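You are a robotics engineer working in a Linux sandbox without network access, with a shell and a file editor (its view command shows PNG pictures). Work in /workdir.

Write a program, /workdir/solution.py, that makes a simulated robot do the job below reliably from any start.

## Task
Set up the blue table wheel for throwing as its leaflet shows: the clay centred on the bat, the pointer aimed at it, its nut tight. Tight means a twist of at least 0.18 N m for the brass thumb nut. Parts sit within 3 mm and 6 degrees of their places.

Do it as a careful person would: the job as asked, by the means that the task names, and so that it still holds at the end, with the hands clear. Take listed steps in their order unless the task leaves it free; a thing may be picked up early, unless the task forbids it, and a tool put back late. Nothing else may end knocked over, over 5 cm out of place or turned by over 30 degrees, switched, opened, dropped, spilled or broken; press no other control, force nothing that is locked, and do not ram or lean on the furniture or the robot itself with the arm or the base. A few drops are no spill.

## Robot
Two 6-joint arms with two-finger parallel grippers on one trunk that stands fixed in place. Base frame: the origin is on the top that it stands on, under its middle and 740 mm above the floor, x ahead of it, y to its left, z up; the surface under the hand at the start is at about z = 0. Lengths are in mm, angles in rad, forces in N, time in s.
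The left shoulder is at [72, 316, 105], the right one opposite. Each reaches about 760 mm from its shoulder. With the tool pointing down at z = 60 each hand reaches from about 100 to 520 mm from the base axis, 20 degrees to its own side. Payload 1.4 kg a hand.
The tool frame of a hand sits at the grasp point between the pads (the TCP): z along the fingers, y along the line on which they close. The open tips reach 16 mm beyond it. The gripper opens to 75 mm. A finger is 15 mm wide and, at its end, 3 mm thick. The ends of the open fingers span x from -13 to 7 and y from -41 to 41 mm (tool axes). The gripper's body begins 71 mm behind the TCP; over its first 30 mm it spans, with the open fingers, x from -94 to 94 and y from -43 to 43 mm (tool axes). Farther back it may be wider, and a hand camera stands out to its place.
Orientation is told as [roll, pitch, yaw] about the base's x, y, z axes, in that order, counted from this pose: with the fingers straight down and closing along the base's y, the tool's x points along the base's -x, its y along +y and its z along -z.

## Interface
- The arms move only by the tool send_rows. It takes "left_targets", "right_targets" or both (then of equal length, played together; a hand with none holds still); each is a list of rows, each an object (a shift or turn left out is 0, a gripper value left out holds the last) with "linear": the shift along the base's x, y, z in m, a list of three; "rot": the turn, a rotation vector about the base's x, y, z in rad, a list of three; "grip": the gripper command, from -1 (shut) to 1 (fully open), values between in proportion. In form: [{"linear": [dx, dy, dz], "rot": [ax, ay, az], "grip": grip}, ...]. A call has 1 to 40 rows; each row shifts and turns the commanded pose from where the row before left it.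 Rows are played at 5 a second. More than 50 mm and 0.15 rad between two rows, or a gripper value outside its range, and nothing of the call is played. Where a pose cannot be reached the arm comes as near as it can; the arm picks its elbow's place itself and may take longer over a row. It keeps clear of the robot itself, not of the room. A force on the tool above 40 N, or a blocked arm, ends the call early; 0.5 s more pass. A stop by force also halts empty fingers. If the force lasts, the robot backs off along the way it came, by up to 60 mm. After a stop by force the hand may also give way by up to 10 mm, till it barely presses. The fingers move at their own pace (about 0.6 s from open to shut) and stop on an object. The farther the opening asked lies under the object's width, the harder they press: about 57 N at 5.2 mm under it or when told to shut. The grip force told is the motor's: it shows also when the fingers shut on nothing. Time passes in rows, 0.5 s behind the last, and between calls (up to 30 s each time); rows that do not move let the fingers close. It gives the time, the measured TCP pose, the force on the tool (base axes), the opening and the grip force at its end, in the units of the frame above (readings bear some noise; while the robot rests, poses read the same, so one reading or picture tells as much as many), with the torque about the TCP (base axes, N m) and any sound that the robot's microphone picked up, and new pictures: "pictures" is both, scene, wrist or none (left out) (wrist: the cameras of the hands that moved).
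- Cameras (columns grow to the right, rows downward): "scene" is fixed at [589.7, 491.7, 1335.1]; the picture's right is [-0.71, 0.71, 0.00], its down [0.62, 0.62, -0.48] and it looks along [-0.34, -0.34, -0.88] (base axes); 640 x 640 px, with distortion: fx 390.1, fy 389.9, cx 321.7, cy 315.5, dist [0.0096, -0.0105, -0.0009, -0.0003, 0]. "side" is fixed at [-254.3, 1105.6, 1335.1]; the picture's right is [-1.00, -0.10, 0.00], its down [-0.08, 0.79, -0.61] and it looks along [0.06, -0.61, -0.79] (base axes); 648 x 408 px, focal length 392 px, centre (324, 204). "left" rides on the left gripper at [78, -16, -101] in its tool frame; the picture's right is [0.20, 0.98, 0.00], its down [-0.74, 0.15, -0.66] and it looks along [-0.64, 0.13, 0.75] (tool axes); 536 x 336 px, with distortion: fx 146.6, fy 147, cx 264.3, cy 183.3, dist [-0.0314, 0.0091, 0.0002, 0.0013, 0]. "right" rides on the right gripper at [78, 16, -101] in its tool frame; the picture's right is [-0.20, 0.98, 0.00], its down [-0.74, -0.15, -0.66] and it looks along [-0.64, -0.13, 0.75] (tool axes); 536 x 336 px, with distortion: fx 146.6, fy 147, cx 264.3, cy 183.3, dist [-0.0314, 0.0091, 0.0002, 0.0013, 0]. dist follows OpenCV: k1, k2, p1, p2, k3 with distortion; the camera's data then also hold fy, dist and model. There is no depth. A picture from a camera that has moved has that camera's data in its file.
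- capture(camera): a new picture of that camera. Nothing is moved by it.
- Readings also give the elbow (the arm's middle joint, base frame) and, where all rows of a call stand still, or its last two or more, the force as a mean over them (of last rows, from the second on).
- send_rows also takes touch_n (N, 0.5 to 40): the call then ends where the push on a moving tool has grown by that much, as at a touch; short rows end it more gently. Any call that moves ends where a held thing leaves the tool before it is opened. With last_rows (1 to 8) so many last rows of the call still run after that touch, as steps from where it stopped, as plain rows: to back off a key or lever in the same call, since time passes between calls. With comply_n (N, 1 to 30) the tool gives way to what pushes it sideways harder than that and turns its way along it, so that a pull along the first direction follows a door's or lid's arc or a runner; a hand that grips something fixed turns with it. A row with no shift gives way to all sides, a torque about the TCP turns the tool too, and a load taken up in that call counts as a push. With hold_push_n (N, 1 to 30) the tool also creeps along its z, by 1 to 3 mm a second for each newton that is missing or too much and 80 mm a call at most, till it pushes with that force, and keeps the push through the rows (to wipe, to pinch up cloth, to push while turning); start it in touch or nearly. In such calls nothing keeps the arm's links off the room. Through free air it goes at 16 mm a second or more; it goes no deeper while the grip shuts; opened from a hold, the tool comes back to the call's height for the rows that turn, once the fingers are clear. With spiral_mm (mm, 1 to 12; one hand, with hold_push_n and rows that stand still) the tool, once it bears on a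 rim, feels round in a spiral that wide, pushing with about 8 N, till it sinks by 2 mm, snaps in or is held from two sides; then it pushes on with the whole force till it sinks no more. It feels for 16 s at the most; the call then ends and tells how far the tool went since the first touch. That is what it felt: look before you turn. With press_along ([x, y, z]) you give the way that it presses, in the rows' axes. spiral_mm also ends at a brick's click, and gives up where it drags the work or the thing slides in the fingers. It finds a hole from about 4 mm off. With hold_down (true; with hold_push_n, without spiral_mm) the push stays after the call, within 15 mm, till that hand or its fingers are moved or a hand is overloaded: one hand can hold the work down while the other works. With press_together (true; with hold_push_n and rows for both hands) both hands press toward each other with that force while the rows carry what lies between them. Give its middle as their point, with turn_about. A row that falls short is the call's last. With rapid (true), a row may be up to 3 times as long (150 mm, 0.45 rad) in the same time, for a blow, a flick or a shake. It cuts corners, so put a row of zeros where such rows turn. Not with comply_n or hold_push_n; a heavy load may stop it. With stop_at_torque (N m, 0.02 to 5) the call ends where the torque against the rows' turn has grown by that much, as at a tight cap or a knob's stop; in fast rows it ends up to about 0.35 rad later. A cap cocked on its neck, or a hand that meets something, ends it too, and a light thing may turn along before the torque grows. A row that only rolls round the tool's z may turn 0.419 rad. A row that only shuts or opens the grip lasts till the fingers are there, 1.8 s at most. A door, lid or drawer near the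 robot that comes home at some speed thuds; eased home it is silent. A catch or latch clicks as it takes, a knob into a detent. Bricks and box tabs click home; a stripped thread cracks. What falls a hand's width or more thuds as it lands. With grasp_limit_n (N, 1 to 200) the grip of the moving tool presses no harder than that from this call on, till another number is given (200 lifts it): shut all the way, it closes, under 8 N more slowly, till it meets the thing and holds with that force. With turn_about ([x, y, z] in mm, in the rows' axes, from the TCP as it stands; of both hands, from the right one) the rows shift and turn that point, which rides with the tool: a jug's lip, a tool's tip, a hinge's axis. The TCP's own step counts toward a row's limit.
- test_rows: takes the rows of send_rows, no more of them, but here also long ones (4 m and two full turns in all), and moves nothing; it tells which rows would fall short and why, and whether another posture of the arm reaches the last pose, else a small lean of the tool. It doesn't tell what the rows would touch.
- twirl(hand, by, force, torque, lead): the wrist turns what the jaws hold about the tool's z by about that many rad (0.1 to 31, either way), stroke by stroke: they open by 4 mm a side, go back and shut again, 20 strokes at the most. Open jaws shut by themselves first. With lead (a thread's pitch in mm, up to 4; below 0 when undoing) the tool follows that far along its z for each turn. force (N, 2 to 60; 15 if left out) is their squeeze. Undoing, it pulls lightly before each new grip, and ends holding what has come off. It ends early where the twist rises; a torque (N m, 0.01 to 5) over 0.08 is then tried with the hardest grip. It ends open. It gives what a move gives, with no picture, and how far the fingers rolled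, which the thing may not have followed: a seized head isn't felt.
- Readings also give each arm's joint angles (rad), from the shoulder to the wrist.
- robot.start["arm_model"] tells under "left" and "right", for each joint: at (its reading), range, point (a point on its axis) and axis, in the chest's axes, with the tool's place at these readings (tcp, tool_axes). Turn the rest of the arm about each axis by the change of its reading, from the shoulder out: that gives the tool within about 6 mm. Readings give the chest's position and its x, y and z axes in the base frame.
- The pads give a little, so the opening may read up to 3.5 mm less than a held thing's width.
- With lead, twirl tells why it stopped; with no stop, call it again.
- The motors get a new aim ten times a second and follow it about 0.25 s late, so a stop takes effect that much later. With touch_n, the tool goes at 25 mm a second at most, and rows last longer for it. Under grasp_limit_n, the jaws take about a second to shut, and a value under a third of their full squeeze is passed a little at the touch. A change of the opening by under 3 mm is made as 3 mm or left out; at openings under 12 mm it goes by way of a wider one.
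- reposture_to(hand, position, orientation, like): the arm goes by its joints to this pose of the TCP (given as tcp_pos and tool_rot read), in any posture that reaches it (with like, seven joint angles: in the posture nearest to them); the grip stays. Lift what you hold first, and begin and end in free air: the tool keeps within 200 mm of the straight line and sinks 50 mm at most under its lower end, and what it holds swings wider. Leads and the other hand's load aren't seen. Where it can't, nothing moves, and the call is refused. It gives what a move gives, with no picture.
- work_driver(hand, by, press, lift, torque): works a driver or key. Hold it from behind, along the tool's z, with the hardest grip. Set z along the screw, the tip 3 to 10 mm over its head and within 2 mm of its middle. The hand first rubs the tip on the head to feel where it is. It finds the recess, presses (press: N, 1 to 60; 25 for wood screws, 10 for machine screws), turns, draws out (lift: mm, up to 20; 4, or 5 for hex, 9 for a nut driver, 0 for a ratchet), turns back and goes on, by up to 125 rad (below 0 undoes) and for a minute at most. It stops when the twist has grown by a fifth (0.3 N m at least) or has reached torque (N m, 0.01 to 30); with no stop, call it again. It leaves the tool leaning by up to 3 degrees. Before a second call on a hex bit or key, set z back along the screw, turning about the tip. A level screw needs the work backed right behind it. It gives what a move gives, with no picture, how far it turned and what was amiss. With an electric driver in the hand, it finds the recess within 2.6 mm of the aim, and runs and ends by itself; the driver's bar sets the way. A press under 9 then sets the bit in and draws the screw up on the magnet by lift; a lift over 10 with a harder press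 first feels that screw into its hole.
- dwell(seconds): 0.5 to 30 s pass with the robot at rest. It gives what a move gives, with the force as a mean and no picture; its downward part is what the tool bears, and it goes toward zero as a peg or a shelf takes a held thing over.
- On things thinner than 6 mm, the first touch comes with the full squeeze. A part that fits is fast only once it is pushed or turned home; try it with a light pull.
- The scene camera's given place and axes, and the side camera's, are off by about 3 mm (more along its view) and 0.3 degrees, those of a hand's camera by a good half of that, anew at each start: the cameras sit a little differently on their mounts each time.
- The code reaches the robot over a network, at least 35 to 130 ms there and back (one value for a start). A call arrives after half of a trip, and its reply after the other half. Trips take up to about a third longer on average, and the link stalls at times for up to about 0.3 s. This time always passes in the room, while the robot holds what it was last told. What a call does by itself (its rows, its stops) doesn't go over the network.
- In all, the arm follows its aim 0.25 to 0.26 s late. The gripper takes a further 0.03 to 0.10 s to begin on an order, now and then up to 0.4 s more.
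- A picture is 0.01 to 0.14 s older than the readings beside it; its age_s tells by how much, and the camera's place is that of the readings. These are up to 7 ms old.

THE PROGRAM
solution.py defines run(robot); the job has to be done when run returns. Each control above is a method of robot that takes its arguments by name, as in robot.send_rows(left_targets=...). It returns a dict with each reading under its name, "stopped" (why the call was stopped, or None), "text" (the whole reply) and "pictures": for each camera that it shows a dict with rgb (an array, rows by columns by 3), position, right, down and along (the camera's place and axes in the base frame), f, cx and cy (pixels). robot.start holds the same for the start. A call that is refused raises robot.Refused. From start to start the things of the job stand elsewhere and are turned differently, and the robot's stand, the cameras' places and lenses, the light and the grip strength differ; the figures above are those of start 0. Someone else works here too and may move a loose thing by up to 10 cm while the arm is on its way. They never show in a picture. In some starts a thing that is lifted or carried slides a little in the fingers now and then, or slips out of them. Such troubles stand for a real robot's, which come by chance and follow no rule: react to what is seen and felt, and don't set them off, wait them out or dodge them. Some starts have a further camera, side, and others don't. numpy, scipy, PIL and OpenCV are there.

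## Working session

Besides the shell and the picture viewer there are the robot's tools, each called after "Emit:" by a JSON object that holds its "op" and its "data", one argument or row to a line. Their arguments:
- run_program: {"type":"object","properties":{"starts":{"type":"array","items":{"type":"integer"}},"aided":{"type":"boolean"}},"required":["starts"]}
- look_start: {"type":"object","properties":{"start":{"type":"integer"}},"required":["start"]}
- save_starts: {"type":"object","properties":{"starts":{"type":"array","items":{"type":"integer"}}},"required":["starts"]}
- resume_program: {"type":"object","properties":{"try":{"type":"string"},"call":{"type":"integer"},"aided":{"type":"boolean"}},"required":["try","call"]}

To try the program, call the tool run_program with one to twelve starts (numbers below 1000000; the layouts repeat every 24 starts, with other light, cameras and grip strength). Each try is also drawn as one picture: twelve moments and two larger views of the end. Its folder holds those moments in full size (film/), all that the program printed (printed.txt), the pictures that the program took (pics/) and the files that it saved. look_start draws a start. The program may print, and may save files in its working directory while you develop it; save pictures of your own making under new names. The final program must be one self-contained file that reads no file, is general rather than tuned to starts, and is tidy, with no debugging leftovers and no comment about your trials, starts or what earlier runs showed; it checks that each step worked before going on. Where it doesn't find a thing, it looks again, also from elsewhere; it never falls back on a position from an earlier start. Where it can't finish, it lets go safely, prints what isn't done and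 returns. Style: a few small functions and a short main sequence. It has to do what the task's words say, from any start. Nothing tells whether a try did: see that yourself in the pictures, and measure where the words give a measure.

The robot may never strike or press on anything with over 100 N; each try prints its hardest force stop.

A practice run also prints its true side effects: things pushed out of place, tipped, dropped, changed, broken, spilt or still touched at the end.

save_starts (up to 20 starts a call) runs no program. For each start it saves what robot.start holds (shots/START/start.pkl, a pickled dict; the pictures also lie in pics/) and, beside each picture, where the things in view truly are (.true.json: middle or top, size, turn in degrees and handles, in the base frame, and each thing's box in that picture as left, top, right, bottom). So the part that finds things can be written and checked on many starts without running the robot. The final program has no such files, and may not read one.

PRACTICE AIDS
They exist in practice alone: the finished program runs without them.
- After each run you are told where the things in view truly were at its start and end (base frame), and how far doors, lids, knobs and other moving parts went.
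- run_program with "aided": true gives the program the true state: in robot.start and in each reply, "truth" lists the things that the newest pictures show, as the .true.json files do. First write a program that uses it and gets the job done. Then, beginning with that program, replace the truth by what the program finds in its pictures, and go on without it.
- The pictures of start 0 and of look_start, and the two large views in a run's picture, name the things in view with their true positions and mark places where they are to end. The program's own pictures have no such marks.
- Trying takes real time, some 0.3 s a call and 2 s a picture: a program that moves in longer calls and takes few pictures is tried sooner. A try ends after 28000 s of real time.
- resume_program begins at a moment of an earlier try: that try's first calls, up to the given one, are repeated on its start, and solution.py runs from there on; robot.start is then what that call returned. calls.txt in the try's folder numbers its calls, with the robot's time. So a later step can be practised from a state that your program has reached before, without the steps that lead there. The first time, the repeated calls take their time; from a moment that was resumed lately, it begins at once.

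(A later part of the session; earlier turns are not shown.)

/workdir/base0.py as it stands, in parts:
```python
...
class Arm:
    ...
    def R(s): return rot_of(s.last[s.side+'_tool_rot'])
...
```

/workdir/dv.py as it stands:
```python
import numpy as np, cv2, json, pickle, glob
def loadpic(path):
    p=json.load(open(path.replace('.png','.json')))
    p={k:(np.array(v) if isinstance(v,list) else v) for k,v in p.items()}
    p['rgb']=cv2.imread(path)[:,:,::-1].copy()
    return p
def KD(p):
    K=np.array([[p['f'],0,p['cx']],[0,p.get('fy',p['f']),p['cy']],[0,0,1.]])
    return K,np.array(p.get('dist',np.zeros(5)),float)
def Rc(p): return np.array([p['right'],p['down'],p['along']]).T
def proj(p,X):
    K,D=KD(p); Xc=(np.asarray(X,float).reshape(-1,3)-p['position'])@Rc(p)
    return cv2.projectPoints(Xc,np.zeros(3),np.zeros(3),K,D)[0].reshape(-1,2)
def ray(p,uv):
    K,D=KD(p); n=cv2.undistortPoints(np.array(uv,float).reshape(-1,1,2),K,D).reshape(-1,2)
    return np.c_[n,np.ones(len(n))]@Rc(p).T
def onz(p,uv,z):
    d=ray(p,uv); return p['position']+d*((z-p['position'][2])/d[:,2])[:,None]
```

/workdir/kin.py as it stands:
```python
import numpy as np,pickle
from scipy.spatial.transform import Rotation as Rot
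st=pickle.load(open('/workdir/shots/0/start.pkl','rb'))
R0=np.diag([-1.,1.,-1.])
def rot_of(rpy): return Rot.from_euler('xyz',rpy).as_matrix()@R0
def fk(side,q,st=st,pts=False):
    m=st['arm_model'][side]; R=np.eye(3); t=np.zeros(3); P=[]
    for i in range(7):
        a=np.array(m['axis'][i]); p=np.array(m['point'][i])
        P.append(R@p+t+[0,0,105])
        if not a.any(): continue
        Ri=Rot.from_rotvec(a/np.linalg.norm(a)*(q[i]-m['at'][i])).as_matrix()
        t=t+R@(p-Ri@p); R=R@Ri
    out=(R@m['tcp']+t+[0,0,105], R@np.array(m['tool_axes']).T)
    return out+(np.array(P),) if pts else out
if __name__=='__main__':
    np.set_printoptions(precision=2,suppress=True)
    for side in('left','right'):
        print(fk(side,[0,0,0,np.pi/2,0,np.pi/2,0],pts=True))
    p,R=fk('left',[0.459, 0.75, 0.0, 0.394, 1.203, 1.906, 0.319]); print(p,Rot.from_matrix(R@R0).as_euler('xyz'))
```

View /workdir/v/l.png

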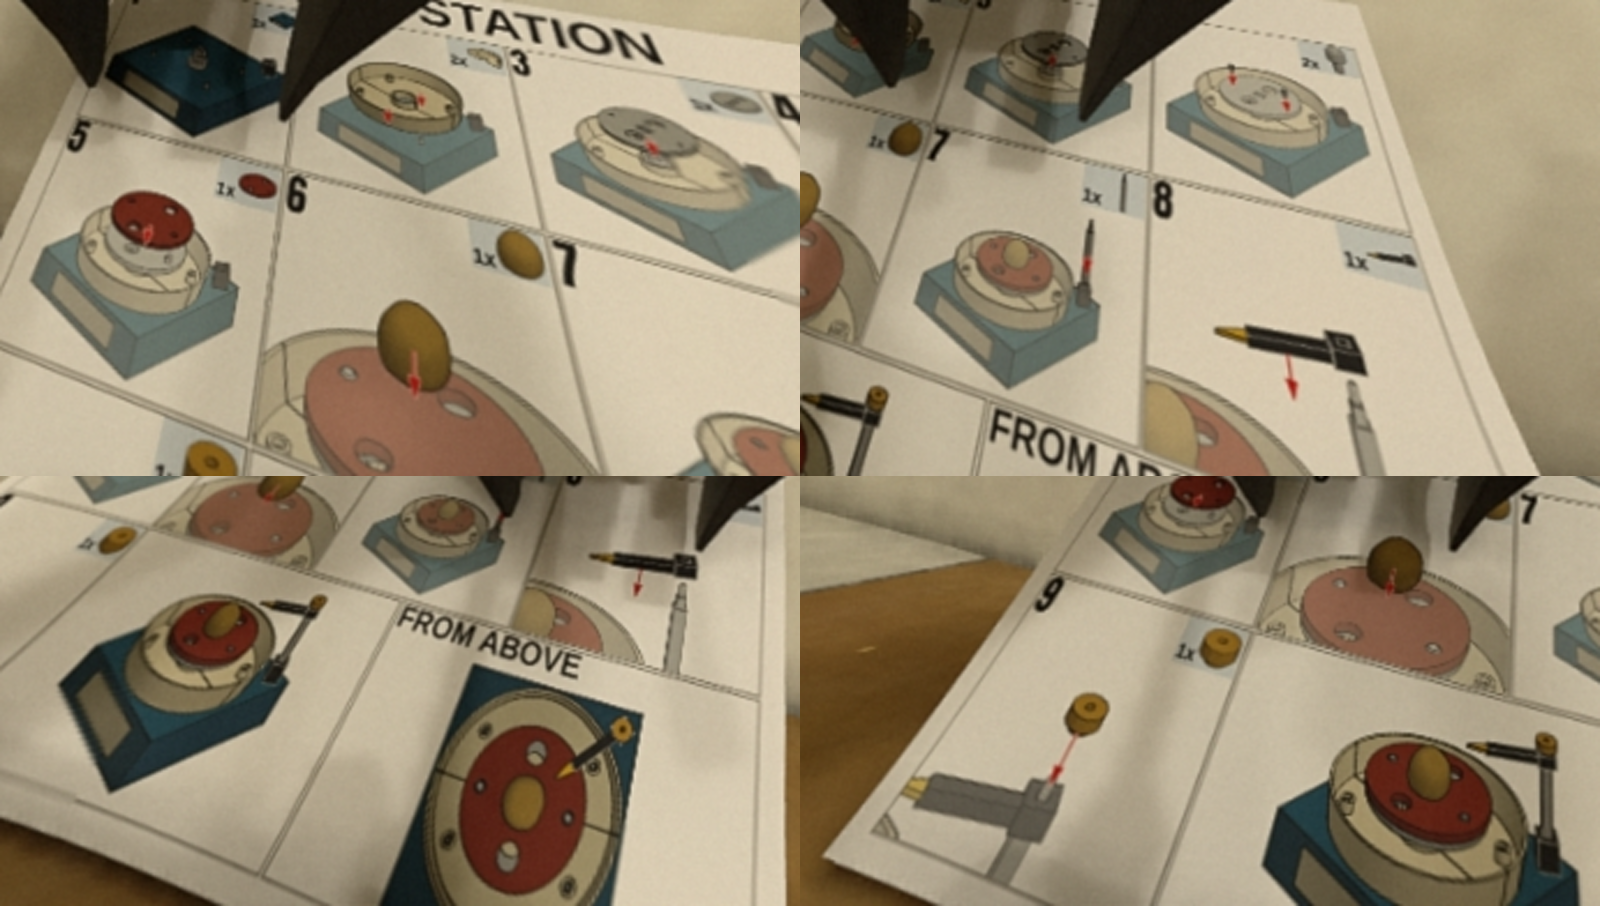

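```bash
cd /workdir; cat > k0.py <<'E'
import numpy as np
from scipy.spatial.transform import Rotation as Rot
R0=np.diag([-1.,1.,-1.])
def rv(v): return Rot.from_rotvec(v).as_matrix()
def Rx(a): c,s=np.cos(a),np.sin(a); return np.array([[1,0,0],[0,c,-s],[0,s,c]])
def Ry(a): c,s=np.cos(a),np.sin(a); return np.array([[c,0,s],[0,1,0],[-s,0,c]])
def Rz(a): c,s=np.cos(a),np.sin(a); return np.array([[c,-s,0],[s,c,0],[0,0,1]])
def rot_of(rpy): return Rot.from_euler('xyz',rpy).as_matrix()@R0
def pose(R,p):
    T=np.eye(4); T[:3,:3]=R; T[:3,3]=p; return T
def inv(T): return pose(T[:3,:3].T,-T[:3,:3].T@T[:3,3])
LO=np.array([-2.583,-1.536,0.035,-1.536,0.035,-2.059]); HI=np.array([3.019,2.059,3.054,1.536,3.107,2.059])
SG={'left':-1,'right':1}
def frames(side,q):
    s=SG[side]
    A=pose(Rz(s*q[0]),[60,-300*s,105])
    B=A@pose(Ry(q[1]),[20,0,0])
    C=B@pose(Ry(q[2]-np.pi/2),[0,0,264])
    D=C@pose(Ry(q[3]),[245,0,60])
    E=D@pose(Rz(-s*(q[4]-np.pi/2)),[74,0,0])
    F=E@pose(Rx(s*q[5]),[0,0,0])
    return [A,B,C,D,E,F,F@pose([[0,0,1],[0,1,0],[-1,0,0]],[166.3,0,-44])]
def fk(side,q): return frames(side,q)[-1]
def ik(side,T):
    s=SG[side]; R=T[:3,:3]
    W=T[:3,3]-44*R[:,0]-166.3*R[:,2]-[60,-300*s,105]
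    a=np.arctan2(W[1],W[0]); M=Rz(-a)@R
    psi=np.arcsin(np.clip(M[1,2],-1,1)); phi=np.arctan2(-M[2,2],M[0,2])
    N=Rz(-psi)@Ry(-phi)@M
    roll=np.arctan2(N[2,1],N[1,1])
    x=np.hypot(W[0],W[1])-20-74*np.cos(phi); z=W[2]+74*np.sin(phi)
    L2=np.hypot(245,60); d=np.hypot(x,z)
    c=(d*d-264**2-L2**2)/(2*264*L2)
    e=np.arccos(np.clip(c,-1,1))
    q1=np.arctan2(x,z)-np.arctan2(L2*np.sin(e),264+L2*np.cos(e))
    q2=e+np.arctan2(60,245)
    q=np.array([s*a,q1,q2,phi-(q1+q2-np.pi/2),np.pi/2-s*psi,s*roll])
    m=min((q-LO).min(),(HI-q).min(),(264+L2-d)/100)
    return q,m
def q6(q7): return np.delete(np.array(q7,float),2)
E
python3 -c "
from k0 import *
import kin
np.set_printoptions(precision=3,suppress=True,linewidth=200)
rng=np.random.default_rng(0)
for side in SG:
  for i in range(2):
    q=rng.uniform(LO*.3+HI*.1+0.3,HI*.6)
    T=fk(side,q); p,R=kin.fk(side,np.insert(q,2,0))
    print(T[:3,3]-p,np.abs(T[:3,:3]-R).max(),ik(side,T)[0]-q)
# min tilt needed at given points
for side,P in (('left',(487,23)),('right',(487,23)),('left',(487,123)),('right',(487,123)),('left',(487,323))):
  a=np.arctan2(P[1]+300*SG[side],P[0]-60)
  for z in (200,230):
    out=[]
    for tilt in (10,15,20,25,30,40,50,60,75,90):
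      ok=[az for az in range(-120,121,2) if ik(side,pose(Rz(a+np.radians(az))@Ry(-np.radians(tilt))@R0,[*P,z]))[1]>0.03]
      out.append(f'{tilt}:{(min(ok),max(ok)) if ok else None}')
    print(side,P,z,' '.join(out))
"
```

```text
[-0.058  0.131  0.11 ] 0.0002736945452540551 [ 0. -0.  0. -0.  0.  0.]
[-0.026 -0.086  0.04 ] 0.00023107772683718386 [ 0.  0. -0.  0.  0.  0.]
[-0.038 -0.061 -0.13 ] 0.00015923847963239535 [ 0.  0. -0.  0.  0. -0.]
[-0.074  0.013 -0.149] 0.00011460524909168157 [-0.  0. -0.  0.  0.  0.]
left (487, 23) 200 10:None 15:None 20:None 25:None 30:None 40:(-44, 44) 50:(-56, 56) 60:(-64, 64) 75:(-68, 68) 90:(-66, 66)
left (487, 23) 230 10:None 15:None 20:None 25:None 30:None 40:(-28, 28) 50:(-50, 50) 60:(-58, 58) 75:(-66, 66) 90:(-66, 66)
right (487, 23) 200 10:None 15:None 20:None 25:None 30:None 40:(-26, 26) 50:(-48, 48) 60:(-58, 58) 75:(-66, 66) 90:(-68, 68)
right (487, 23) 230 10:None 15:None 20:None 25:None 30:None 40:None 50:(-40, 40) 60:(-52, 52) 75:(-64, 64) 90:(-68, 68)
left (487, 123) 200 10:None 15:None 20:None 25:(-26, 26) 30:(-44, 44) 40:(-60, 60) 50:(-66, 66) 60:(-68, 68) 75:(-70, 70) 90:(-64, 64)
left (487, 123) 230 10:None 15:None 20:None 25:None 30:(-24, 24) 40:(-50, 50) 50:(-60, 60) 60:(-64, 64) 75:(-68, 68) 90:(-64, 64)
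right (487, 123) 200 10:None 15:None 20:None 25:None 30:None 40:None 50:(-10, 10) 60:(-40, 40) 75:(-56, 56) 90:(-70, 70)
right (487, 123) 230 10:None 15:None 20:None 25:None 30:None 40:None 50:None 60:(-32, 32) 75:(-54, 54) 90:(-70, 70)
left (487, 323) 200 10:None 15:None 20:(-26, 26) 25:(-46, 46) 30:(-56, 56) 40:(-64, 64) 50:(-68, 68) 60:(-70, 70) 75:(-70, 70) 90:(-62, 62)
left (487, 323) 230 10:None 15:None 20:None 25:(-20, 20) 30:(-42, 42) 40:(-56, 56) 50:(-64, 64) 60:(-66, 66) 75:(-68, 68) 90:(-62, 62)
```

```bash
cd /workdir; cat > a0.py <<'E'
import pickle
LOG=[]
class Arm:
    def __init__(s,robot,side):
        s.r=robot; s.side=side; s.last=robot.start; s.cmd=s.T
    @property
    def T(s): return pose(rot_of(s.last[s.side+'_tool_rot']),s.last[s.side+'_tcp_pos'])
    @property
    def q(s): return q6(s.last[s.side+'_joint angles'])
    def play(s,Ts,grip=None,**k):
        rows=[]
        for T in Ts:
            row={'linear':list((T[:3,3]-s.cmd[:3,3])/1000),'rot':list(Rot.from_matrix(T[:3,:3]@s.cmd[:3,:3].T).as_rotvec())}
            if grip is not None: row['grip']=grip
            rows.append(row); s.cmd=T
        for i in range(0,len(rows),40):
            kk=dict(k)
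            if i+40<len(rows): kk.pop('pictures',None)
            s.last=s.r.send_rows(**{s.side+'_targets':rows[i:i+40]},**kk)
        s.show(); LOG.append((s.side,s.cmd,s.last)); return s.last
    def show(s):
        l=s.last;h=s.side; T=s.T
        extra=[x for x in l['text'].split('\n') if ':' not in x[:32] and 'allow a turn' not in x]
        print(len(LOG),l['time'],h[0],T[:3,3].round(1),'err',(T[:3,3]-s.cmd[:3,3]).round(1),np.degrees(Rot.from_matrix(T[:3,:3]@s.cmd[:3,:3].T).as_rotvec()).round(1),'F',l[h+'_contact_force'],'w',l[h+'_grip_width'],l[h+'_finger_force'],l['stopped'] or '',extra or '')
    def line(s,T,step=40,rstep=0.12,**k):
        dp=T[:3,3]-s.cmd[:3,3]; dr=Rot.from_matrix(T[:3,:3]@s.cmd[:3,:3].T).as_rotvec()
        n=max(1,int(np.ceil(max(np.linalg.norm(dp)/step,np.linalg.norm(dr)/rstep))))
        return s.play([pose(rv(dr*i/n)@s.cmd[:3,:3],s.cmd[:3,3]+dp*i/n) for i in range(1,n+1)],**k)
    def joint(s,*via,**k):
        Ts=[]; q0=ik(s.side,s.cmd)[0]
        for T in via:
            q1,m=ik(s.side,T)
            assert m>0,(T,q1,m)
            for n in range(1,80):
                P=[fk(s.side,q0+(q1-q0)*i/n) for i in range(n+1)]
                if all(np.linalg.norm(a[:3,3]-b[:3,3])<42 and Rot.from_matrix(a[:3,:3]@b[:3,:3].T).magnitude()<0.13 for a,b in zip(P,P[1:])): break
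            Ts+=P[1:]; q0=q1
        return s.play(Ts,**k)
def tool(p,az=0,tilt=0,spin=0):
    return pose(Rz(np.radians(az))@Ry(-np.radians(tilt))@Rz(np.radians(spin))@R0,p)
def dump(): pickle.dump(LOG,open('log.pkl','wb'))
E
cat k0.py a0.py > solution.py; cat >> solution.py <<'E'
def run(robot):
    L=Arm(robot,'left'); R=Arm(robot,'right')
    L.line(tool([380,300,130]))
    for ax in range(3):
        print('axis',ax)
        for sgn in (1,-1):
            for i in range(6):
                T=L.cmd.copy(); T[ax,3]+=sgn*1; L.line(T)
    print('settle'); L.play([L.cmd]*5)
    R.joint(tool([400,-297,250],0,60),tool([400,-120,330],40,90))
    L.joint(tool([400,297,250],0,60),tool([380,90,370],-60,90))
    for sp in (-90,0,90):
        R.joint(tool([450,-100,330],0,90,sp)); L.play([L.cmd],pictures='wrist')
    R.play([R.cmd],grip=-1); L.play([L.cmd],pictures='wrist')
    R.joint(tool([450,-100,330],0,90,0)); L.play([L.cmd],pictures='wrist')
    R.joint(tool([450,-100,330],0,90,-90)); L.play([L.cmd],pictures='wrist')
    dump()
E
python3 -c "
exec(open('solution.py').read())
for s,T in (('right',tool([400,-120,330],40,90)),('left',tool([380,90,370],-60,90)),('right',tool([450,-100,330],0,90,90)),('right',tool([450,-100,330],0,90,-90))): print(ik(s,T))
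"
```

```text
(array([ 3.31183694e-01, -4.68419075e-01,  2.14643381e+00, -1.07218407e-01,
        1.20384832e+00, -2.35350279e-17]), np.float64(0.9075661916555675))
(array([ 2.71684801e-01, -3.58714706e-01,  1.92214142e+00,  7.36961437e-03,
        7.95283577e-01, -6.00335376e-17]), np.float64(0.7602835767743331))
(array([ 0.82877483, -0.04632601,  2.01139432, -0.39427199,  2.39957116,
       -1.57079633]), np.float64(0.4882036732051036))
(array([ 0.60895366, -0.27559791,  2.20193897, -0.35554473,  2.17974999,
        1.57079633]), np.float64(0.4882036732051036))
```

Emit:
{"op": "run_program", "data": {
  "starts": [1]
}}

```text
start 1: the program ran to its end; ended at 62 s after 52 calls; force stops 0; side effects: none; picture: runs/006_start1/film.png
truly, at the start (base frame, mm): splash pan half middle [375.0, 437.0, 20.0], turned -1.0 degrees; splash pan half middle [373.0, 587.0, 20.0], turned -4.0 degrees; aluminium head middle [315.0, -14.0, 10.0], turned -92.0 degrees; small red bat middle [491.0, -3.0, 33.0], turned -92.0 degrees; stiff clay ball middle [221.0, -149.0, 22.0], turned -119.0 degrees; bat pin middle [362.0, -183.0, 29.0], turned -75.0 degrees; bat pin middle [405.0, -171.0, 29.0], turned -75.0 degrees; gauge post middle [453.0, -158.0, 72.0], turned -75.0 degrees; gauge pointer middle [538.0, 434.0, 8.0], turned -89.0 degrees; brass thumb nut middle [630.0, -73.0, 7.0], turned -105.0 degrees; table wheel middle [380.0, 230.0, 56.0], turned -90.0 degrees; banded barrel middle [360.0, -360.0, 37.0], turned -90.0 degrees; blue bar die middle [416.0, -270.0, 5.0], turned -90.0 degrees; red strap die middle [338.0, -270.0, 5.0], turned -90.0 degrees; clay slug middle [475.0, -355.0, 24.0], turned -90.0 degrees; white piston middle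 [495.0, -270.0, 19.0], turned -90.0 degrees
truly, at the end (base frame, mm): splash pan half middle [375.0, 437.0, 20.0], turned -1.0 degrees; splash pan half middle [373.0, 587.0, 20.0], turned -4.0 degrees; aluminium head middle [315.0, -14.0, 10.0], turned -92.0 degrees; small red bat middle [491.0, -3.0, 33.0], turned -92.0 degrees; stiff clay ball middle [221.0, -149.0, 22.0], turned -119.0 degrees; bat pin middle [362.0, -183.0, 29.0], turned -75.0 degrees; bat pin middle [405.0, -171.0, 29.0], turned -75.0 degrees; gauge post middle [453.0, -158.0, 72.0], turned -75.0 degrees; gauge pointer middle [538.0, 434.0, 8.0], turned -89.0 degrees; brass thumb nut middle [630.0, -73.0, 7.0], turned -105.0 degrees; pin rack middle [410.0, -170.0, 15.0], turned -75.0 degrees; table wheel middle [380.0, 230.0, 56.0], turned -90.0 degrees; white piston middle [495.0, -270.0, 19.0], turned -90.0 degrees; blue bar die middle [416.0, -270.0, 5.0], turned -90.0 degrees; red strap die middle [338.0, -270.0, 5.0], turned -90.0 degrees; clay slug middle [475.0, -355.0, 24.0], turned -90.0 degrees
22.2 l [379.6 299.5 132.4] err [-0.4 -0.5 -0.6] [-0.2 -0.2 -0.3] F [0.2, 0.6, -0.6] w 75.0 0.0  
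28 23.1 l [379.3 300.  133. ] err [-0.7  0.  -1. ] [-0.2 -0.1 -0.3] F [0.3, 0.5, -0.6] w 75.0 0.2  
29 23.8 l [379.6 300.  133.9] err [-0.4  0.  -1.1] [-0.2 -0.2 -0.3] F [-0.8, 0.6, -1.0] w 75.0 0.1  
30 24.6 l [380.2 299.6 136.2] err [ 0.2 -0.4  0.2] [-0.2 -0.4 -0.3] F [-2.1, -0.3, -1.4] w 75.0 0.0  
31 25.4 l [380.1 300.1 135.4] err [0.1 0.1 0.4] [-0.2 -0.3 -0.3] F [0.7, 0.3, 0.5] w 75.0 0.0  
32 26.2 l [380.  299.8 135.1] err [ 0.  -0.2  1.1] [-0.2 -0.3 -0.3] F [0.1, -0.2, 0.8] w 75.0 0.1  
33 27.0 l [378.9 299.8 132.9] err [-1.1 -0.2 -0.1] [-0.2  0.  -0.3] F [0.9, 0.6, -0.7] w 75.0 0.0  
34 27.8 l [379.4 300.4 131.8] err [-0.6  0.4 -0.2] [-0.2  0.  -0.2] F [0.5, -0.8, 0.0] w 75.0 0.0  
35 28.6 l [379.6 300.6 131.4] err [-0.4  0.6  0.4] [-0.2  0.  -0.2] F [0.8, -0.4, 0.9] w 75.0 0.1  
36 29.4 l [379.4 300.6 130.6] err [-0.6  0.6  0.6] [-0.2 -0.1 -0.2] F [0.4, 0.0, 0.5] w 75.0 0.1  
settle
37 31.0 l [379.3 300.6 130.6] err [-0.7  0.6  0.6] [-0.2 -0.1 -0.2] F [1.1, -0.1, 0.2] w 75.0 0.1  
38 34.8 r [ 401.4 -120.1  330.2] err [ 1.4 -0.1  0.2] [ 0.1  0.4 -0.3] F [0.9, -0.2, 1.1] w 75.0 0.0  
39 39.2 l [379.1  91.1 369.1] err [-0.9  1.1 -0.9] [0.1 0.7 0.3] F [-0.9, 0.5, -0.4] w 75.0 0.1  
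40 42.8 r [ 449.2 -100.1  329.8] err [-0.8 -0.1 -0.2] [-0.5 -0.   0.2] F [-0.9, -0.6, -1.1] w 75.0 0.1  
41 43.5 l [379.4  90.7 369.3] err [-0.6  0.7 -0.7] [0.1 0.6 0.3] F [-0.4, 0.5, -1.4] w 75.0 0.0  
42 46.8 r [450.  -99.9 330.9] err [0.  0.1 0.9] [ 0.5 -0.1 -0. ] F [0.2, 0.0, 0.5] w 75.0 0.0  
43 47.5 l [379.4  90.7 369.3] err [-0.6  0.7 -0.7] [0.1 0.6 0.3] F [-0.8, 0.9, -0.7] w 75.0 0.1  
44 50.9 r [ 449.3 -100.5  330.1] err [-0.7 -0.5  0.1] [ 0.4 -0.   0.2] F [0.7, -0.3, 0.3] w 75.0 0.0  
45 51.7 l [379.4  90.7 369.3] err [-0.6  0.7 -0.7] [0.1 0.6 0.2] F [0.3, 0.4, -1.2] w 75.0 0.0  
46 52.9 r [ 449.3 -100.6  330.2] err [-0.7 -0.6  0.2] [ 0.2 -0.1  0. ] F [-0.5, -0.5, 0.2] w 0.0 35.7  
47 53.7 l [379.4  90.7 369.3] err [-0.6  0.7 -0.7] [0.1 0.6 0.2] F [-0.5, 0.1, -1.4] w 75.0 0.0  
48 56.9 r [ 449.5 -100.   329.9] err [-0.5  0.  -0.1] [-0.3 -0.1 -0.3] F [0.3, 0.3, -1.3] w 0.0 35.4  
49 57.7 l [379.4  90.7 369.3] err [-0.6  0.7 -0.7] [0.1 0.6 0.2] F [-0.6, 0.0, -1.4] w 75.0 0.1  
50 60.9 r [449.6 -99.7 327.9] err [-0.4  0.3 -2.1] [-0.6  0.3  0.1] F [0.6, 1.0, 1.1] w 0.0 35.4  
51 61.7 l [379.4  90.7 369.3] err [-0.6  0.7 -0.7] [0.1 0.6 0.2] F [-0.9, 1.2, -0.9] w 75.0 0.0
```

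```bash
cd /workdir; head -26 runs/006_start1/printed.txt | cut -c1-100; cat > mont.py <<'E'
import cv2,numpy as np,glob,sys
def mont(fs,cols=3,out='v/l.png',scale=1,crop=None,flip=True):
    ims=[]
    for f in fs:
        im=cv2.imread(f) if isinstance(f,str) else f
        if crop: im=im[crop[1]:crop[3],crop[0]:crop[2]]
        if flip: im=im[::-1,::-1]
        im=cv2.resize(np.ascontiguousarray(im),None,fx=scale,fy=scale,interpolation=cv2.INTER_CUBIC)
        if isinstance(f,str): cv2.putText(im,f.split('/')[-1][:-4],(3,14),0,0.5,(255,0,255),1)
        ims.append(im)
    h=max(i.shape[0] for i in ims); w=max(i.shape[1] for i in ims)
    ims=[cv2.copyMakeBorder(i,0,h-i.shape[0],0,w-i.shape[1],0) for i in ims]
    while len(ims)%cols: ims.append(ims[0]*0)
    cv2.imwrite(out,np.vstack([np.hstack(ims[i:i+cols]) for i in range(0,len(ims),cols)]))
def wrist(run): return [f for f in sorted(glob.glob(f'runs/{run}*/pics/*.png')) if ('left' in f or 'right' in f) and '/000_' not in f]
E
python3 -c "
from mont import *
mont(wrist('006'),scale=1.6,crop=(100,0,436,250))"
```

```text
0 0.8 l [380.1 299.5 129.2] err [ 0.1 -0.5 -0.8] [-0.3  0.1  0.4] F [2.4, -0.3, 1.5] w 75.0 0.0  
axis 0
1 1.6 l [380.5 299.3 129.6] err [-0.5 -0.7 -0.4] [-0.2  0.1  0.2] F [-0.9, -0.1, -0.8] w 75.0 0.0  
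2 2.4 l [382.3 299.8 131.1] err [ 0.3 -0.2  1.1] [-0.2 -0.3  0.1] F [-0.3, 0.6, -0.1] w 75.0 0.0  
3 3.2 l [382.4 299.5 130.5] err [-0.6 -0.5  0.5] [-0.2 -0.2  0.1] F [-1.6, 0.5, -1.3] w 75.0 0.1  
4 4.0 l [383.2 299.2 130.8] err [-0.8 -0.8  0.8] [-0.2 -0.3  0.1] F [-2.4, -0.6, -1.1] w 75.0 0.1  
5 4.8 l [384.2 299.2 131.1] err [-0.8 -0.8  1.1] [-0.2 -0.4  0.1] F [-1.9, 0.0, -0.1] w 75.0 0.1  
6 5.6 l [385.9 299.2 130.9] err [-0.1 -0.8  0.9] [-0.2 -0.4  0.1] F [-2.1, 0.1, -0.1] w 75.0 0.0  
7 6.4 l [385.5 299.7 131.1] err [ 0.5 -0.3  1.1] [-0.2 -0.4  0.1] F [1.4, -0.4, 0.6] w 75.0 0.0  
8 7.2 l [383.7 299.1 130.1] err [-0.3 -0.9  0.1] [-0.2 -0.1  0.1] F [2.1, -0.1, 1.0] w 75.0 0.1  
9 8.0 l [382.9 299.6 129.5] err [-0.1 -0.4 -0.5] [-0.2 -0.   0.1] F [1.8, -1.2, 0.3] w 75.0 0.1  
10 8.8 l [381.1 299.4 129.6] err [-0.9 -0.6 -0.4] [-0.2  0.1  0.1] F [1.7, 0.5, 1.2] w 75.0 0.1  
11 9.6 l [380.8 298.9 130. ] err [-0.2 -1.1  0. ] [-0.2  0.  -0. ] F [2.0, -1.2, 0.0] w 75.0 0.2  
12 10.3 l [379.5 299.  129.7] err [-0.5 -1.  -0.3] [-0.2  0.1  0. ] F [2.2, -0.5, -0.1] w 75.0 0.1  
axis 1
13 11.2 l [380.  300.1 129.5] err [ 0.  -0.9 -0.5] [-0.2 -0.   0.1] F [0.2, -0.2, 0.9] w 75.0 0.1  
14 11.9 l [379.4 301.1 130.1] err [-0.6 -0.9  0.1] [-0.2 -0.   0.1] F [1.8, -0.4, -0.5] w 75.0 0.2  
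15 12.8 l [379.4 302.9 129.2] err [-0.6 -0.1 -0.8] [-0.2 -0.   0.1] F [1.6, 0.1, 0.0] w 75.0 0.0  
16 13.6 l [379.4 303.2 129.4] err [-0.6 -0.8 -0.6] [-0.2 -0.   0.2] F [1.1, -0.4, 0.0] w 75.0 0.2  
17 14.3 l [379.4 304.8 129.9] err [-0.6 -0.2 -0.1] [-0.2 -0.   0.1] F [0.3, -0.4, -1.1] w 75.0 0.1  
18 15.1 l [379.4 304.8 129.9] err [-0.6 -1.2 -0.1] [-0.2 -0.   0.1] F [-0.4, -0.6, -1.8] w 75.0 0.0 
19 15.9 l [379.5 304.5 129.8] err [-0.5 -0.5 -0.2] [-0.2 -0.   0.1] F [0.2, 0.2, -0.6] w 75.0 0.0  
20 16.7 l [379.3 304.  129.8] err [-0.7  0.  -0.2] [-0.2  0.  -0. ] F [-0.1, -0.9, -0.3] w 75.0 0.2 
21 17.5 l [379.5 303.1 130.5] err [-0.5  0.1  0.5] [-0.2 -0.1 -0.1] F [-1.3, 0.3, -1.0] w 75.0 0.1  
22 18.3 l [379.5 302.9 130.4] err [-0.5  0.9  0.4] [-0.2 -0.1 -0.2] F [0.6, 1.2, 0.5] w 75.0 0.1  
23 19.1 l [379.8 301.8 130.1] err [-0.2  0.8  0.1] [-0.2 -0.1 -0.3] F [0.4, 0.0, -1.0] w 75.0 0.1  
```

View /workdir/v/l.png

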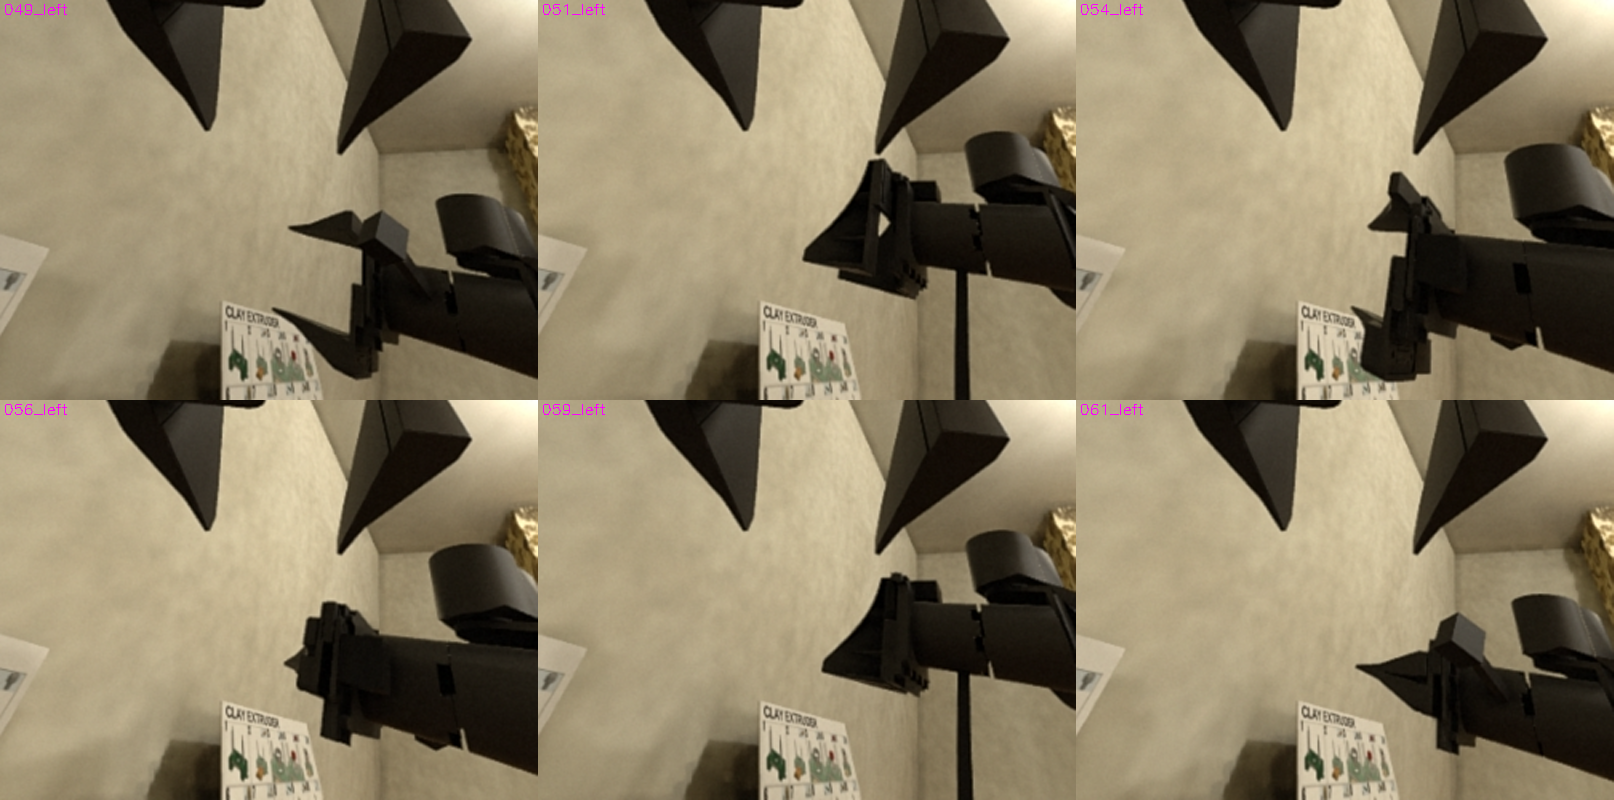

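```bash
cd /workdir; python3 -c "
from dv import *; from k0 import *; from mont import *
np.set_printoptions(precision=1,suppress=True,linewidth=200)
log=pickle.load(open('runs/006_start1/log.pkl','rb'))
p=loadpic('runs/006_start1/pics/049_left.png')
l=log[41][2]
T=pose(rot_of(l['left_tool_rot']),l['left_tcp_pos'])
C=inv(T)@pose(Rc(p),p['position']); print(C.round(4).tolist())
im=cv2.resize(p['rgb'][130:336,120:400,::-1],None,fx=3,fy=3,interpolation=cv2.INTER_CUBIC)
im=(255*(im/255.)**0.6).astype(np.uint8)
def dr(im,p,T,P,off,sc,col=(0,0,255)):
    for X in P:
        uv=(proj(p,T[:3,:3]@X+T[:3,3])[0]-off+.5)*sc-.5; cv2.circle(im,tuple(int(round(v)) for v in uv),2,col,-1)
P=[np.array([x,s*y,z]) for s in(1,-1) for x,y,z in [(7,37.5,16),(7,41,16),(-13,37.5,16),(0,37.5,0),(-5,37.5,-71),(-5,70,-71),(-94,37.5,-71),(-94,70,-71)]]
dr(im,p,T,P,(120,130),3)
ims=[im]
for f,i in (('049',41),('051',43),('054',45),('056',47),('059',49),('061',51)):
    p=loadpic(f'runs/006_start1/pics/{f}_left.png'); l=log[i][2]
    T=pose(rot_of(l['right_tool_rot']),l['right_tcp_pos'])
    im=cv2.resize(p['rgb'][0:170,90:290,::-1],None,fx=3,fy=3,interpolation=cv2.INTER_CUBIC)
    im=(255*(im/255.)**0.5).astype(np.uint8)
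    w=0 if i>45 else 37.5
    P=[np.array([x,s*(y-37.5+w),z]) for s in(1,-1) for x,y,z in [(7,37.5,16),(-13,37.5,16),(-5,37.5,-71),(-5,70,-71),(-94,37.5,-71),(-94,70,-71)]]
    dr(im,p,T,P,(90,0),3)
    dr(im,p,T,[np.array([78,16,-101]),np.array([-44,0,-166.3])],(90,0),3,(0,255,0))
    ims.append(im)
mont(ims[1:],flip=False); cv2.imwrite('v/a.png',ims[0])
"
```

```text
[[0.203, -0.7382, -0.6433, 77.4522], [0.9792, 0.1534, 0.1329, -16.1243], [0.0005, -0.6569, 0.754, -100.619], [0.0, 0.0, 0.0, 1.0]]
```

View /workdir/v/l.png

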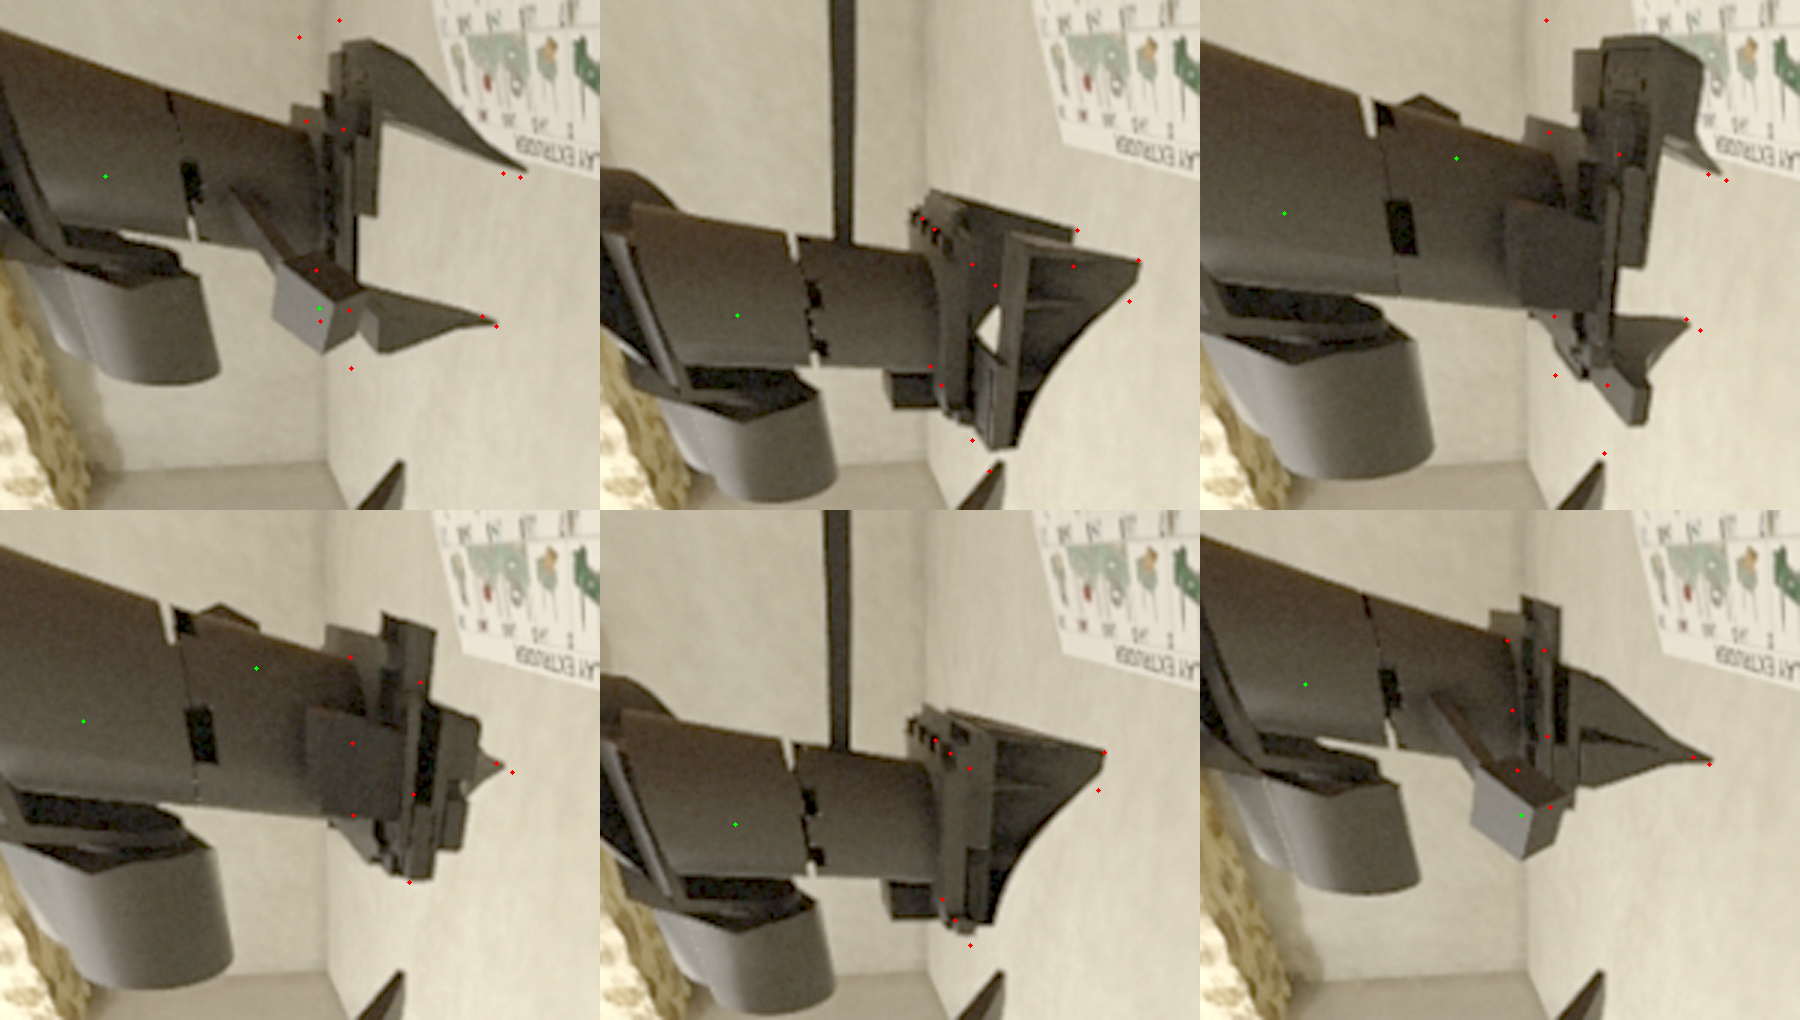

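View /workdir/v/a.png

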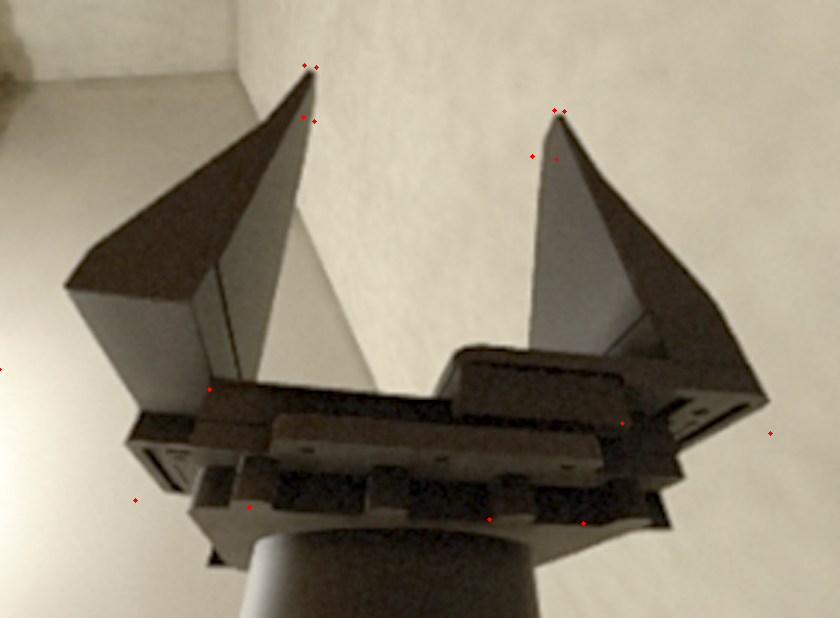

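```bash
cd /workdir; cat > c0.py <<'E'
def hand_balls(w):
    """Balls (x,y,z,r) in the tool frame that cover the hand at opening w."""
    B=[]
    for s in (1,-1):
        for z,x0,x1,t in ((14.5,0,5,3),(8,-5,4,3.5),(1,-11,3,4.5),(-8,-18,2,8),(-20,-28,-2,15),(-35,-44,-8,23),(-52,-72,-14,28)):
            B+=[(x,s*(w/2+t/2),z,t/2+0.3) for x in np.linspace(x0,x1,2+int((x1-x0)/max(t,5)))]
        B+=[(x,s*y,-74,15) for x in (-18,-46,-74) for y in (0,28,max(36,w/2+14))]
    B+=[(78,0,-101,32),(35,0,-120,20),(-44,0,-105,33),(-44,0,-140,33),(-44,0,-175,36)]
    return np.array(B,float)
def robot_balls(side,q,w):
    F=frames(side,q); H=hand_balls(w)
    P=[np.c_[H[:,:3]@F[6][:3,:3].T+F[6][:3,3],H[:,3]]]
    P.append([[*(F[3]@[74,0,55,1])[:3],40],[*F[3][:3,3],42],[*(F[3]@[37,0,40,1])[:3],38]])
    P.append([[*(F[2]@[x,0,60,1])[:3],36] for x in (0,50,100,150,200)])
    return np.vstack(P)
def gap(balls,solids):
    best=(1e9,None)
    for name,T,half in solids:
        L=(balls[:,:3]-T[:3,3])@T[:3,:3]
        d=np.abs(L)-half if len(half)==3 else np.c_[np.hypot(L[:,0],L[:,1]),np.abs(L[:,2])]-half
        g=(np.linalg.norm(np.maximum(d,0),axis=1)+np.minimum(d.max(1),0)-balls[:,3]).min()
        best=min(best,(g,name))
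    return best
E
cat > survey.py <<'E'
exec(open('k0.py').read()); exec(open('a0.py').read()); exec(open('c0.py').read())
import json
tr=json.load(open('shots/1/pics/000_scene.true.json'))['things']
S=[(t['name'],pose(Rz(np.radians(t['yaw'])),t['centre']),np.array(t['size'])/2) for t in tr if t['name']!='table wheel']
S+=[('wheel',pose(np.eye(3),[380,230,35]),np.array([125,125,42.])),('sp',pose(np.eye(3),[380,230,56]),np.array([18,56.])),('so',pose(np.eye(3),[487,123,56]),np.array([18,50.])),
 ('table',pose(np.eye(3),[0,0,-50]),np.array([2000,2000,50.])),('leaf',pose(Ry(0.37),[690,230,135]),np.array([5,250,150.])),('ext',pose(np.eye(3),[400,-500,100]),np.array([200,80,100.])),('rack',pose(Rz(np.radians(-75)),[410,-170,15]),np.array([22,70,15.]))]
def view(side,target,az,tilt,off,spin=0):
    R=tool([0,0,0],az,tilt,spin)[:3,:3]
    for back in range(0,120,5):
        T=pose(R,np.array(target)-R@[off[0],SG[side]*8,off[1]+back])
        q,m=ik(side,T)
        if m>0.05 and gap(robot_balls(side,q,75),S)[0]>16: return T
def pathok(side,A,B):
    qa,qb=ik(side,A)[0],ik(side,B)[0]
    return all(gap(robot_balls(side,qa+(qb-qa)*t,75),S)[0]>12 for t in np.linspace(0,1,25))
def up(side,T,h):
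    q=ik(side,T)[0].copy(); q[1]-=h; return fk(side,q)
def plan(side,cur,views):
    out=[]
    for name,T in views:
        if T is None: print('no',name); continue
        for h in (0,.15,.3,.5,.7):
            via=[T] if h==0 else [up(side,cur,h),up(side,T,h),T]
            if all(pathok(side,a,b) for a,b in zip([cur]+via,via)): out.append((name,via)); cur=T; break
        else: print('no path',name)
    return out
E
cat > s1.py <<'E'
exec(open('survey.py').read())
Lv=[(f'wheel{a}_{t}',view('left',(380,230,90),a,t,(o,30))) for a,t,o in ((-110,0,40),(-60,0,40),(0,0,40),(50,0,40),(95,0,40),(40,30,30),(-10,30,30),(-60,30,30),(-50,60,30),(0,60,30))]
Lv+=[(f'sock{a}_{t}',view('left',(487,123,100),a,t,(o,15))) for a,t,o in ((-70,30,30),(-20,15,50),(20,30,30),(-20,60,25))]
Lv+=[(f'peg{a}_{t}',view('left',(310,300,80),a,t,(o,15))) for a,t,o in ((0,30,30),(0,0,30))]
Lv+=[(f'pan{a}_{t}',view('left',(375,437,30),a,t,(o,30))) for a,t,o in ((-70,0,40),(20,0,40),(90,0,40),(70,35,30),(20,35,30),(-30,30,30))]
Lv+=[(f'pan2{a}_{t}',view('left',(375,587,30),a,t,(o,30))) for a,t,o in ((0,0,20),(90,0,20),(80,40,30))]
Lv+=[(f'ptr{a}_{t}',view('left',(538,434,10),a,t,(o,15))) for a,t,o in ((-40,10,40),(10,10,60),(0,30,30),(60,20,30))]
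Rv=[(f'head{a}_{t}',view('right',(315,-14,15),a,t,(o,20))) for a,t,o in ((0,0,40),(70,0,60),(130,0,40),(60,40,30),(40,65,20))]
Rv+=[(f'bat{a}_{t}',view('right',(491,-3,35),a,t,(o,20))) for a,t,o in ((20,15,50),(70,20,40),(40,45,20))]
Rv+=[(f'nut{a}_{t}',view('right',(630,-73,7),a,t,(o,15))) for a,t,o in ((20,25,50),(30,40,25),(-10,40,25))]
Rv+=[(f'pin{a}_{t}',view('right',(375,-180,35),a,t,(o,15))) for a,t,o in ((90,0,50),(60,30,30),(120,20,30),(-60,0,50))]
Rv+=[(f'post{a}_{t}',view('right',(453,-158,z),a,t,(o,5))) for a,t,o,z in ((20,30,30,135),(50,45,30,120),(20,70,30,125),(-20,60,30,125),(50,50,30,60))]
Rv+=[(f'ball{a}_{t}',view('right',(221,-149,30),a,t,(o,15))) for a,t,o in ((40,0,40),(40,20,30))]
P={'left':plan('left',tool([398,297,129]),Lv+[('park',tool([300,450,200],30,40))]),'right':plan('right',tool([399,-297,131]),Rv)}
src=open('k0.py').read()+open('a0.py').read()+'P='+repr({s:[(n,[T.round(5).tolist() for T in v]) for n,v in p] for s,p in P.items()})+'''
def run(robot):
    names=[]
    for side in P:
        A=Arm(robot,side)
        for n,via in P[side]:
            A.joint(*[np.array(T) for T in via]); A.play([A.cmd],pictures='wrist'); names.append((n,A.last))
    pickle.dump(names,open('views.pkl','wb'))
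'''
open('solution.py','w').write(src)
for s in P: print([(n,v[-1][:3,3].round().tolist()) for n,v in P[s]])
E
python3 s1.py
```

```text
no path wheel-110_0
no path wheel-60_0
no path wheel0_0
no path wheel50_0
no path wheel95_0
no path wheel40_30
no path wheel-10_30
no path wheel-60_30
no path wheel-50_60
no path wheel0_60
no path sock-70_30
no sock-20_15
no path sock20_30
no path sock-20_60
no path peg0_30
no path peg0_0
no path pan-70_0
no path pan20_0
no path pan90_0
no path pan70_35
no path pan20_35
no path pan-30_30
no pan20_0
no path pan290_0
no path pan280_40
no ptr-40_10
no ptr10_10
no path ptr0_30
no path ptr60_20
no path park
no head70_0
no bat20_15
no bat70_20
no nut20_25
no pin120_20
[]
[('head0_0', [355.0, -22.0, 55.0]), ('head130_0', [295.0, 22.0, 65.0]), ('head60_40', [321.0, -20.0, 65.0]), ('head40_65', [236.0, -90.0, 88.0]), ('bat40_45', [491.0, -14.0, 70.0]), ('nut30_40', [642.0, -75.0, 35.0]), ('nut-10_40', [616.0, -79.0, 61.0]), ('pin90_0', [383.0, -130.0, 65.0]), ('pin60_30', [382.0, -183.0, 93.0]), ('pin-60_0', [393.0, -227.0, 60.0]), ('post20_30', [478.0, -157.0, 154.0]), ('post50_45', [470.0, -150.0, 145.0]), ('post20_70', [461.0, -164.0, 155.0]), ('post-20_60', [460.0, -169.0, 153.0]), ('post50_50', [464.0, -157.0, 93.0]), ('ball40_0', [257.0, -129.0, 60.0]), ('ball40_20', [237.0, -146.0, 78.0])]
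```

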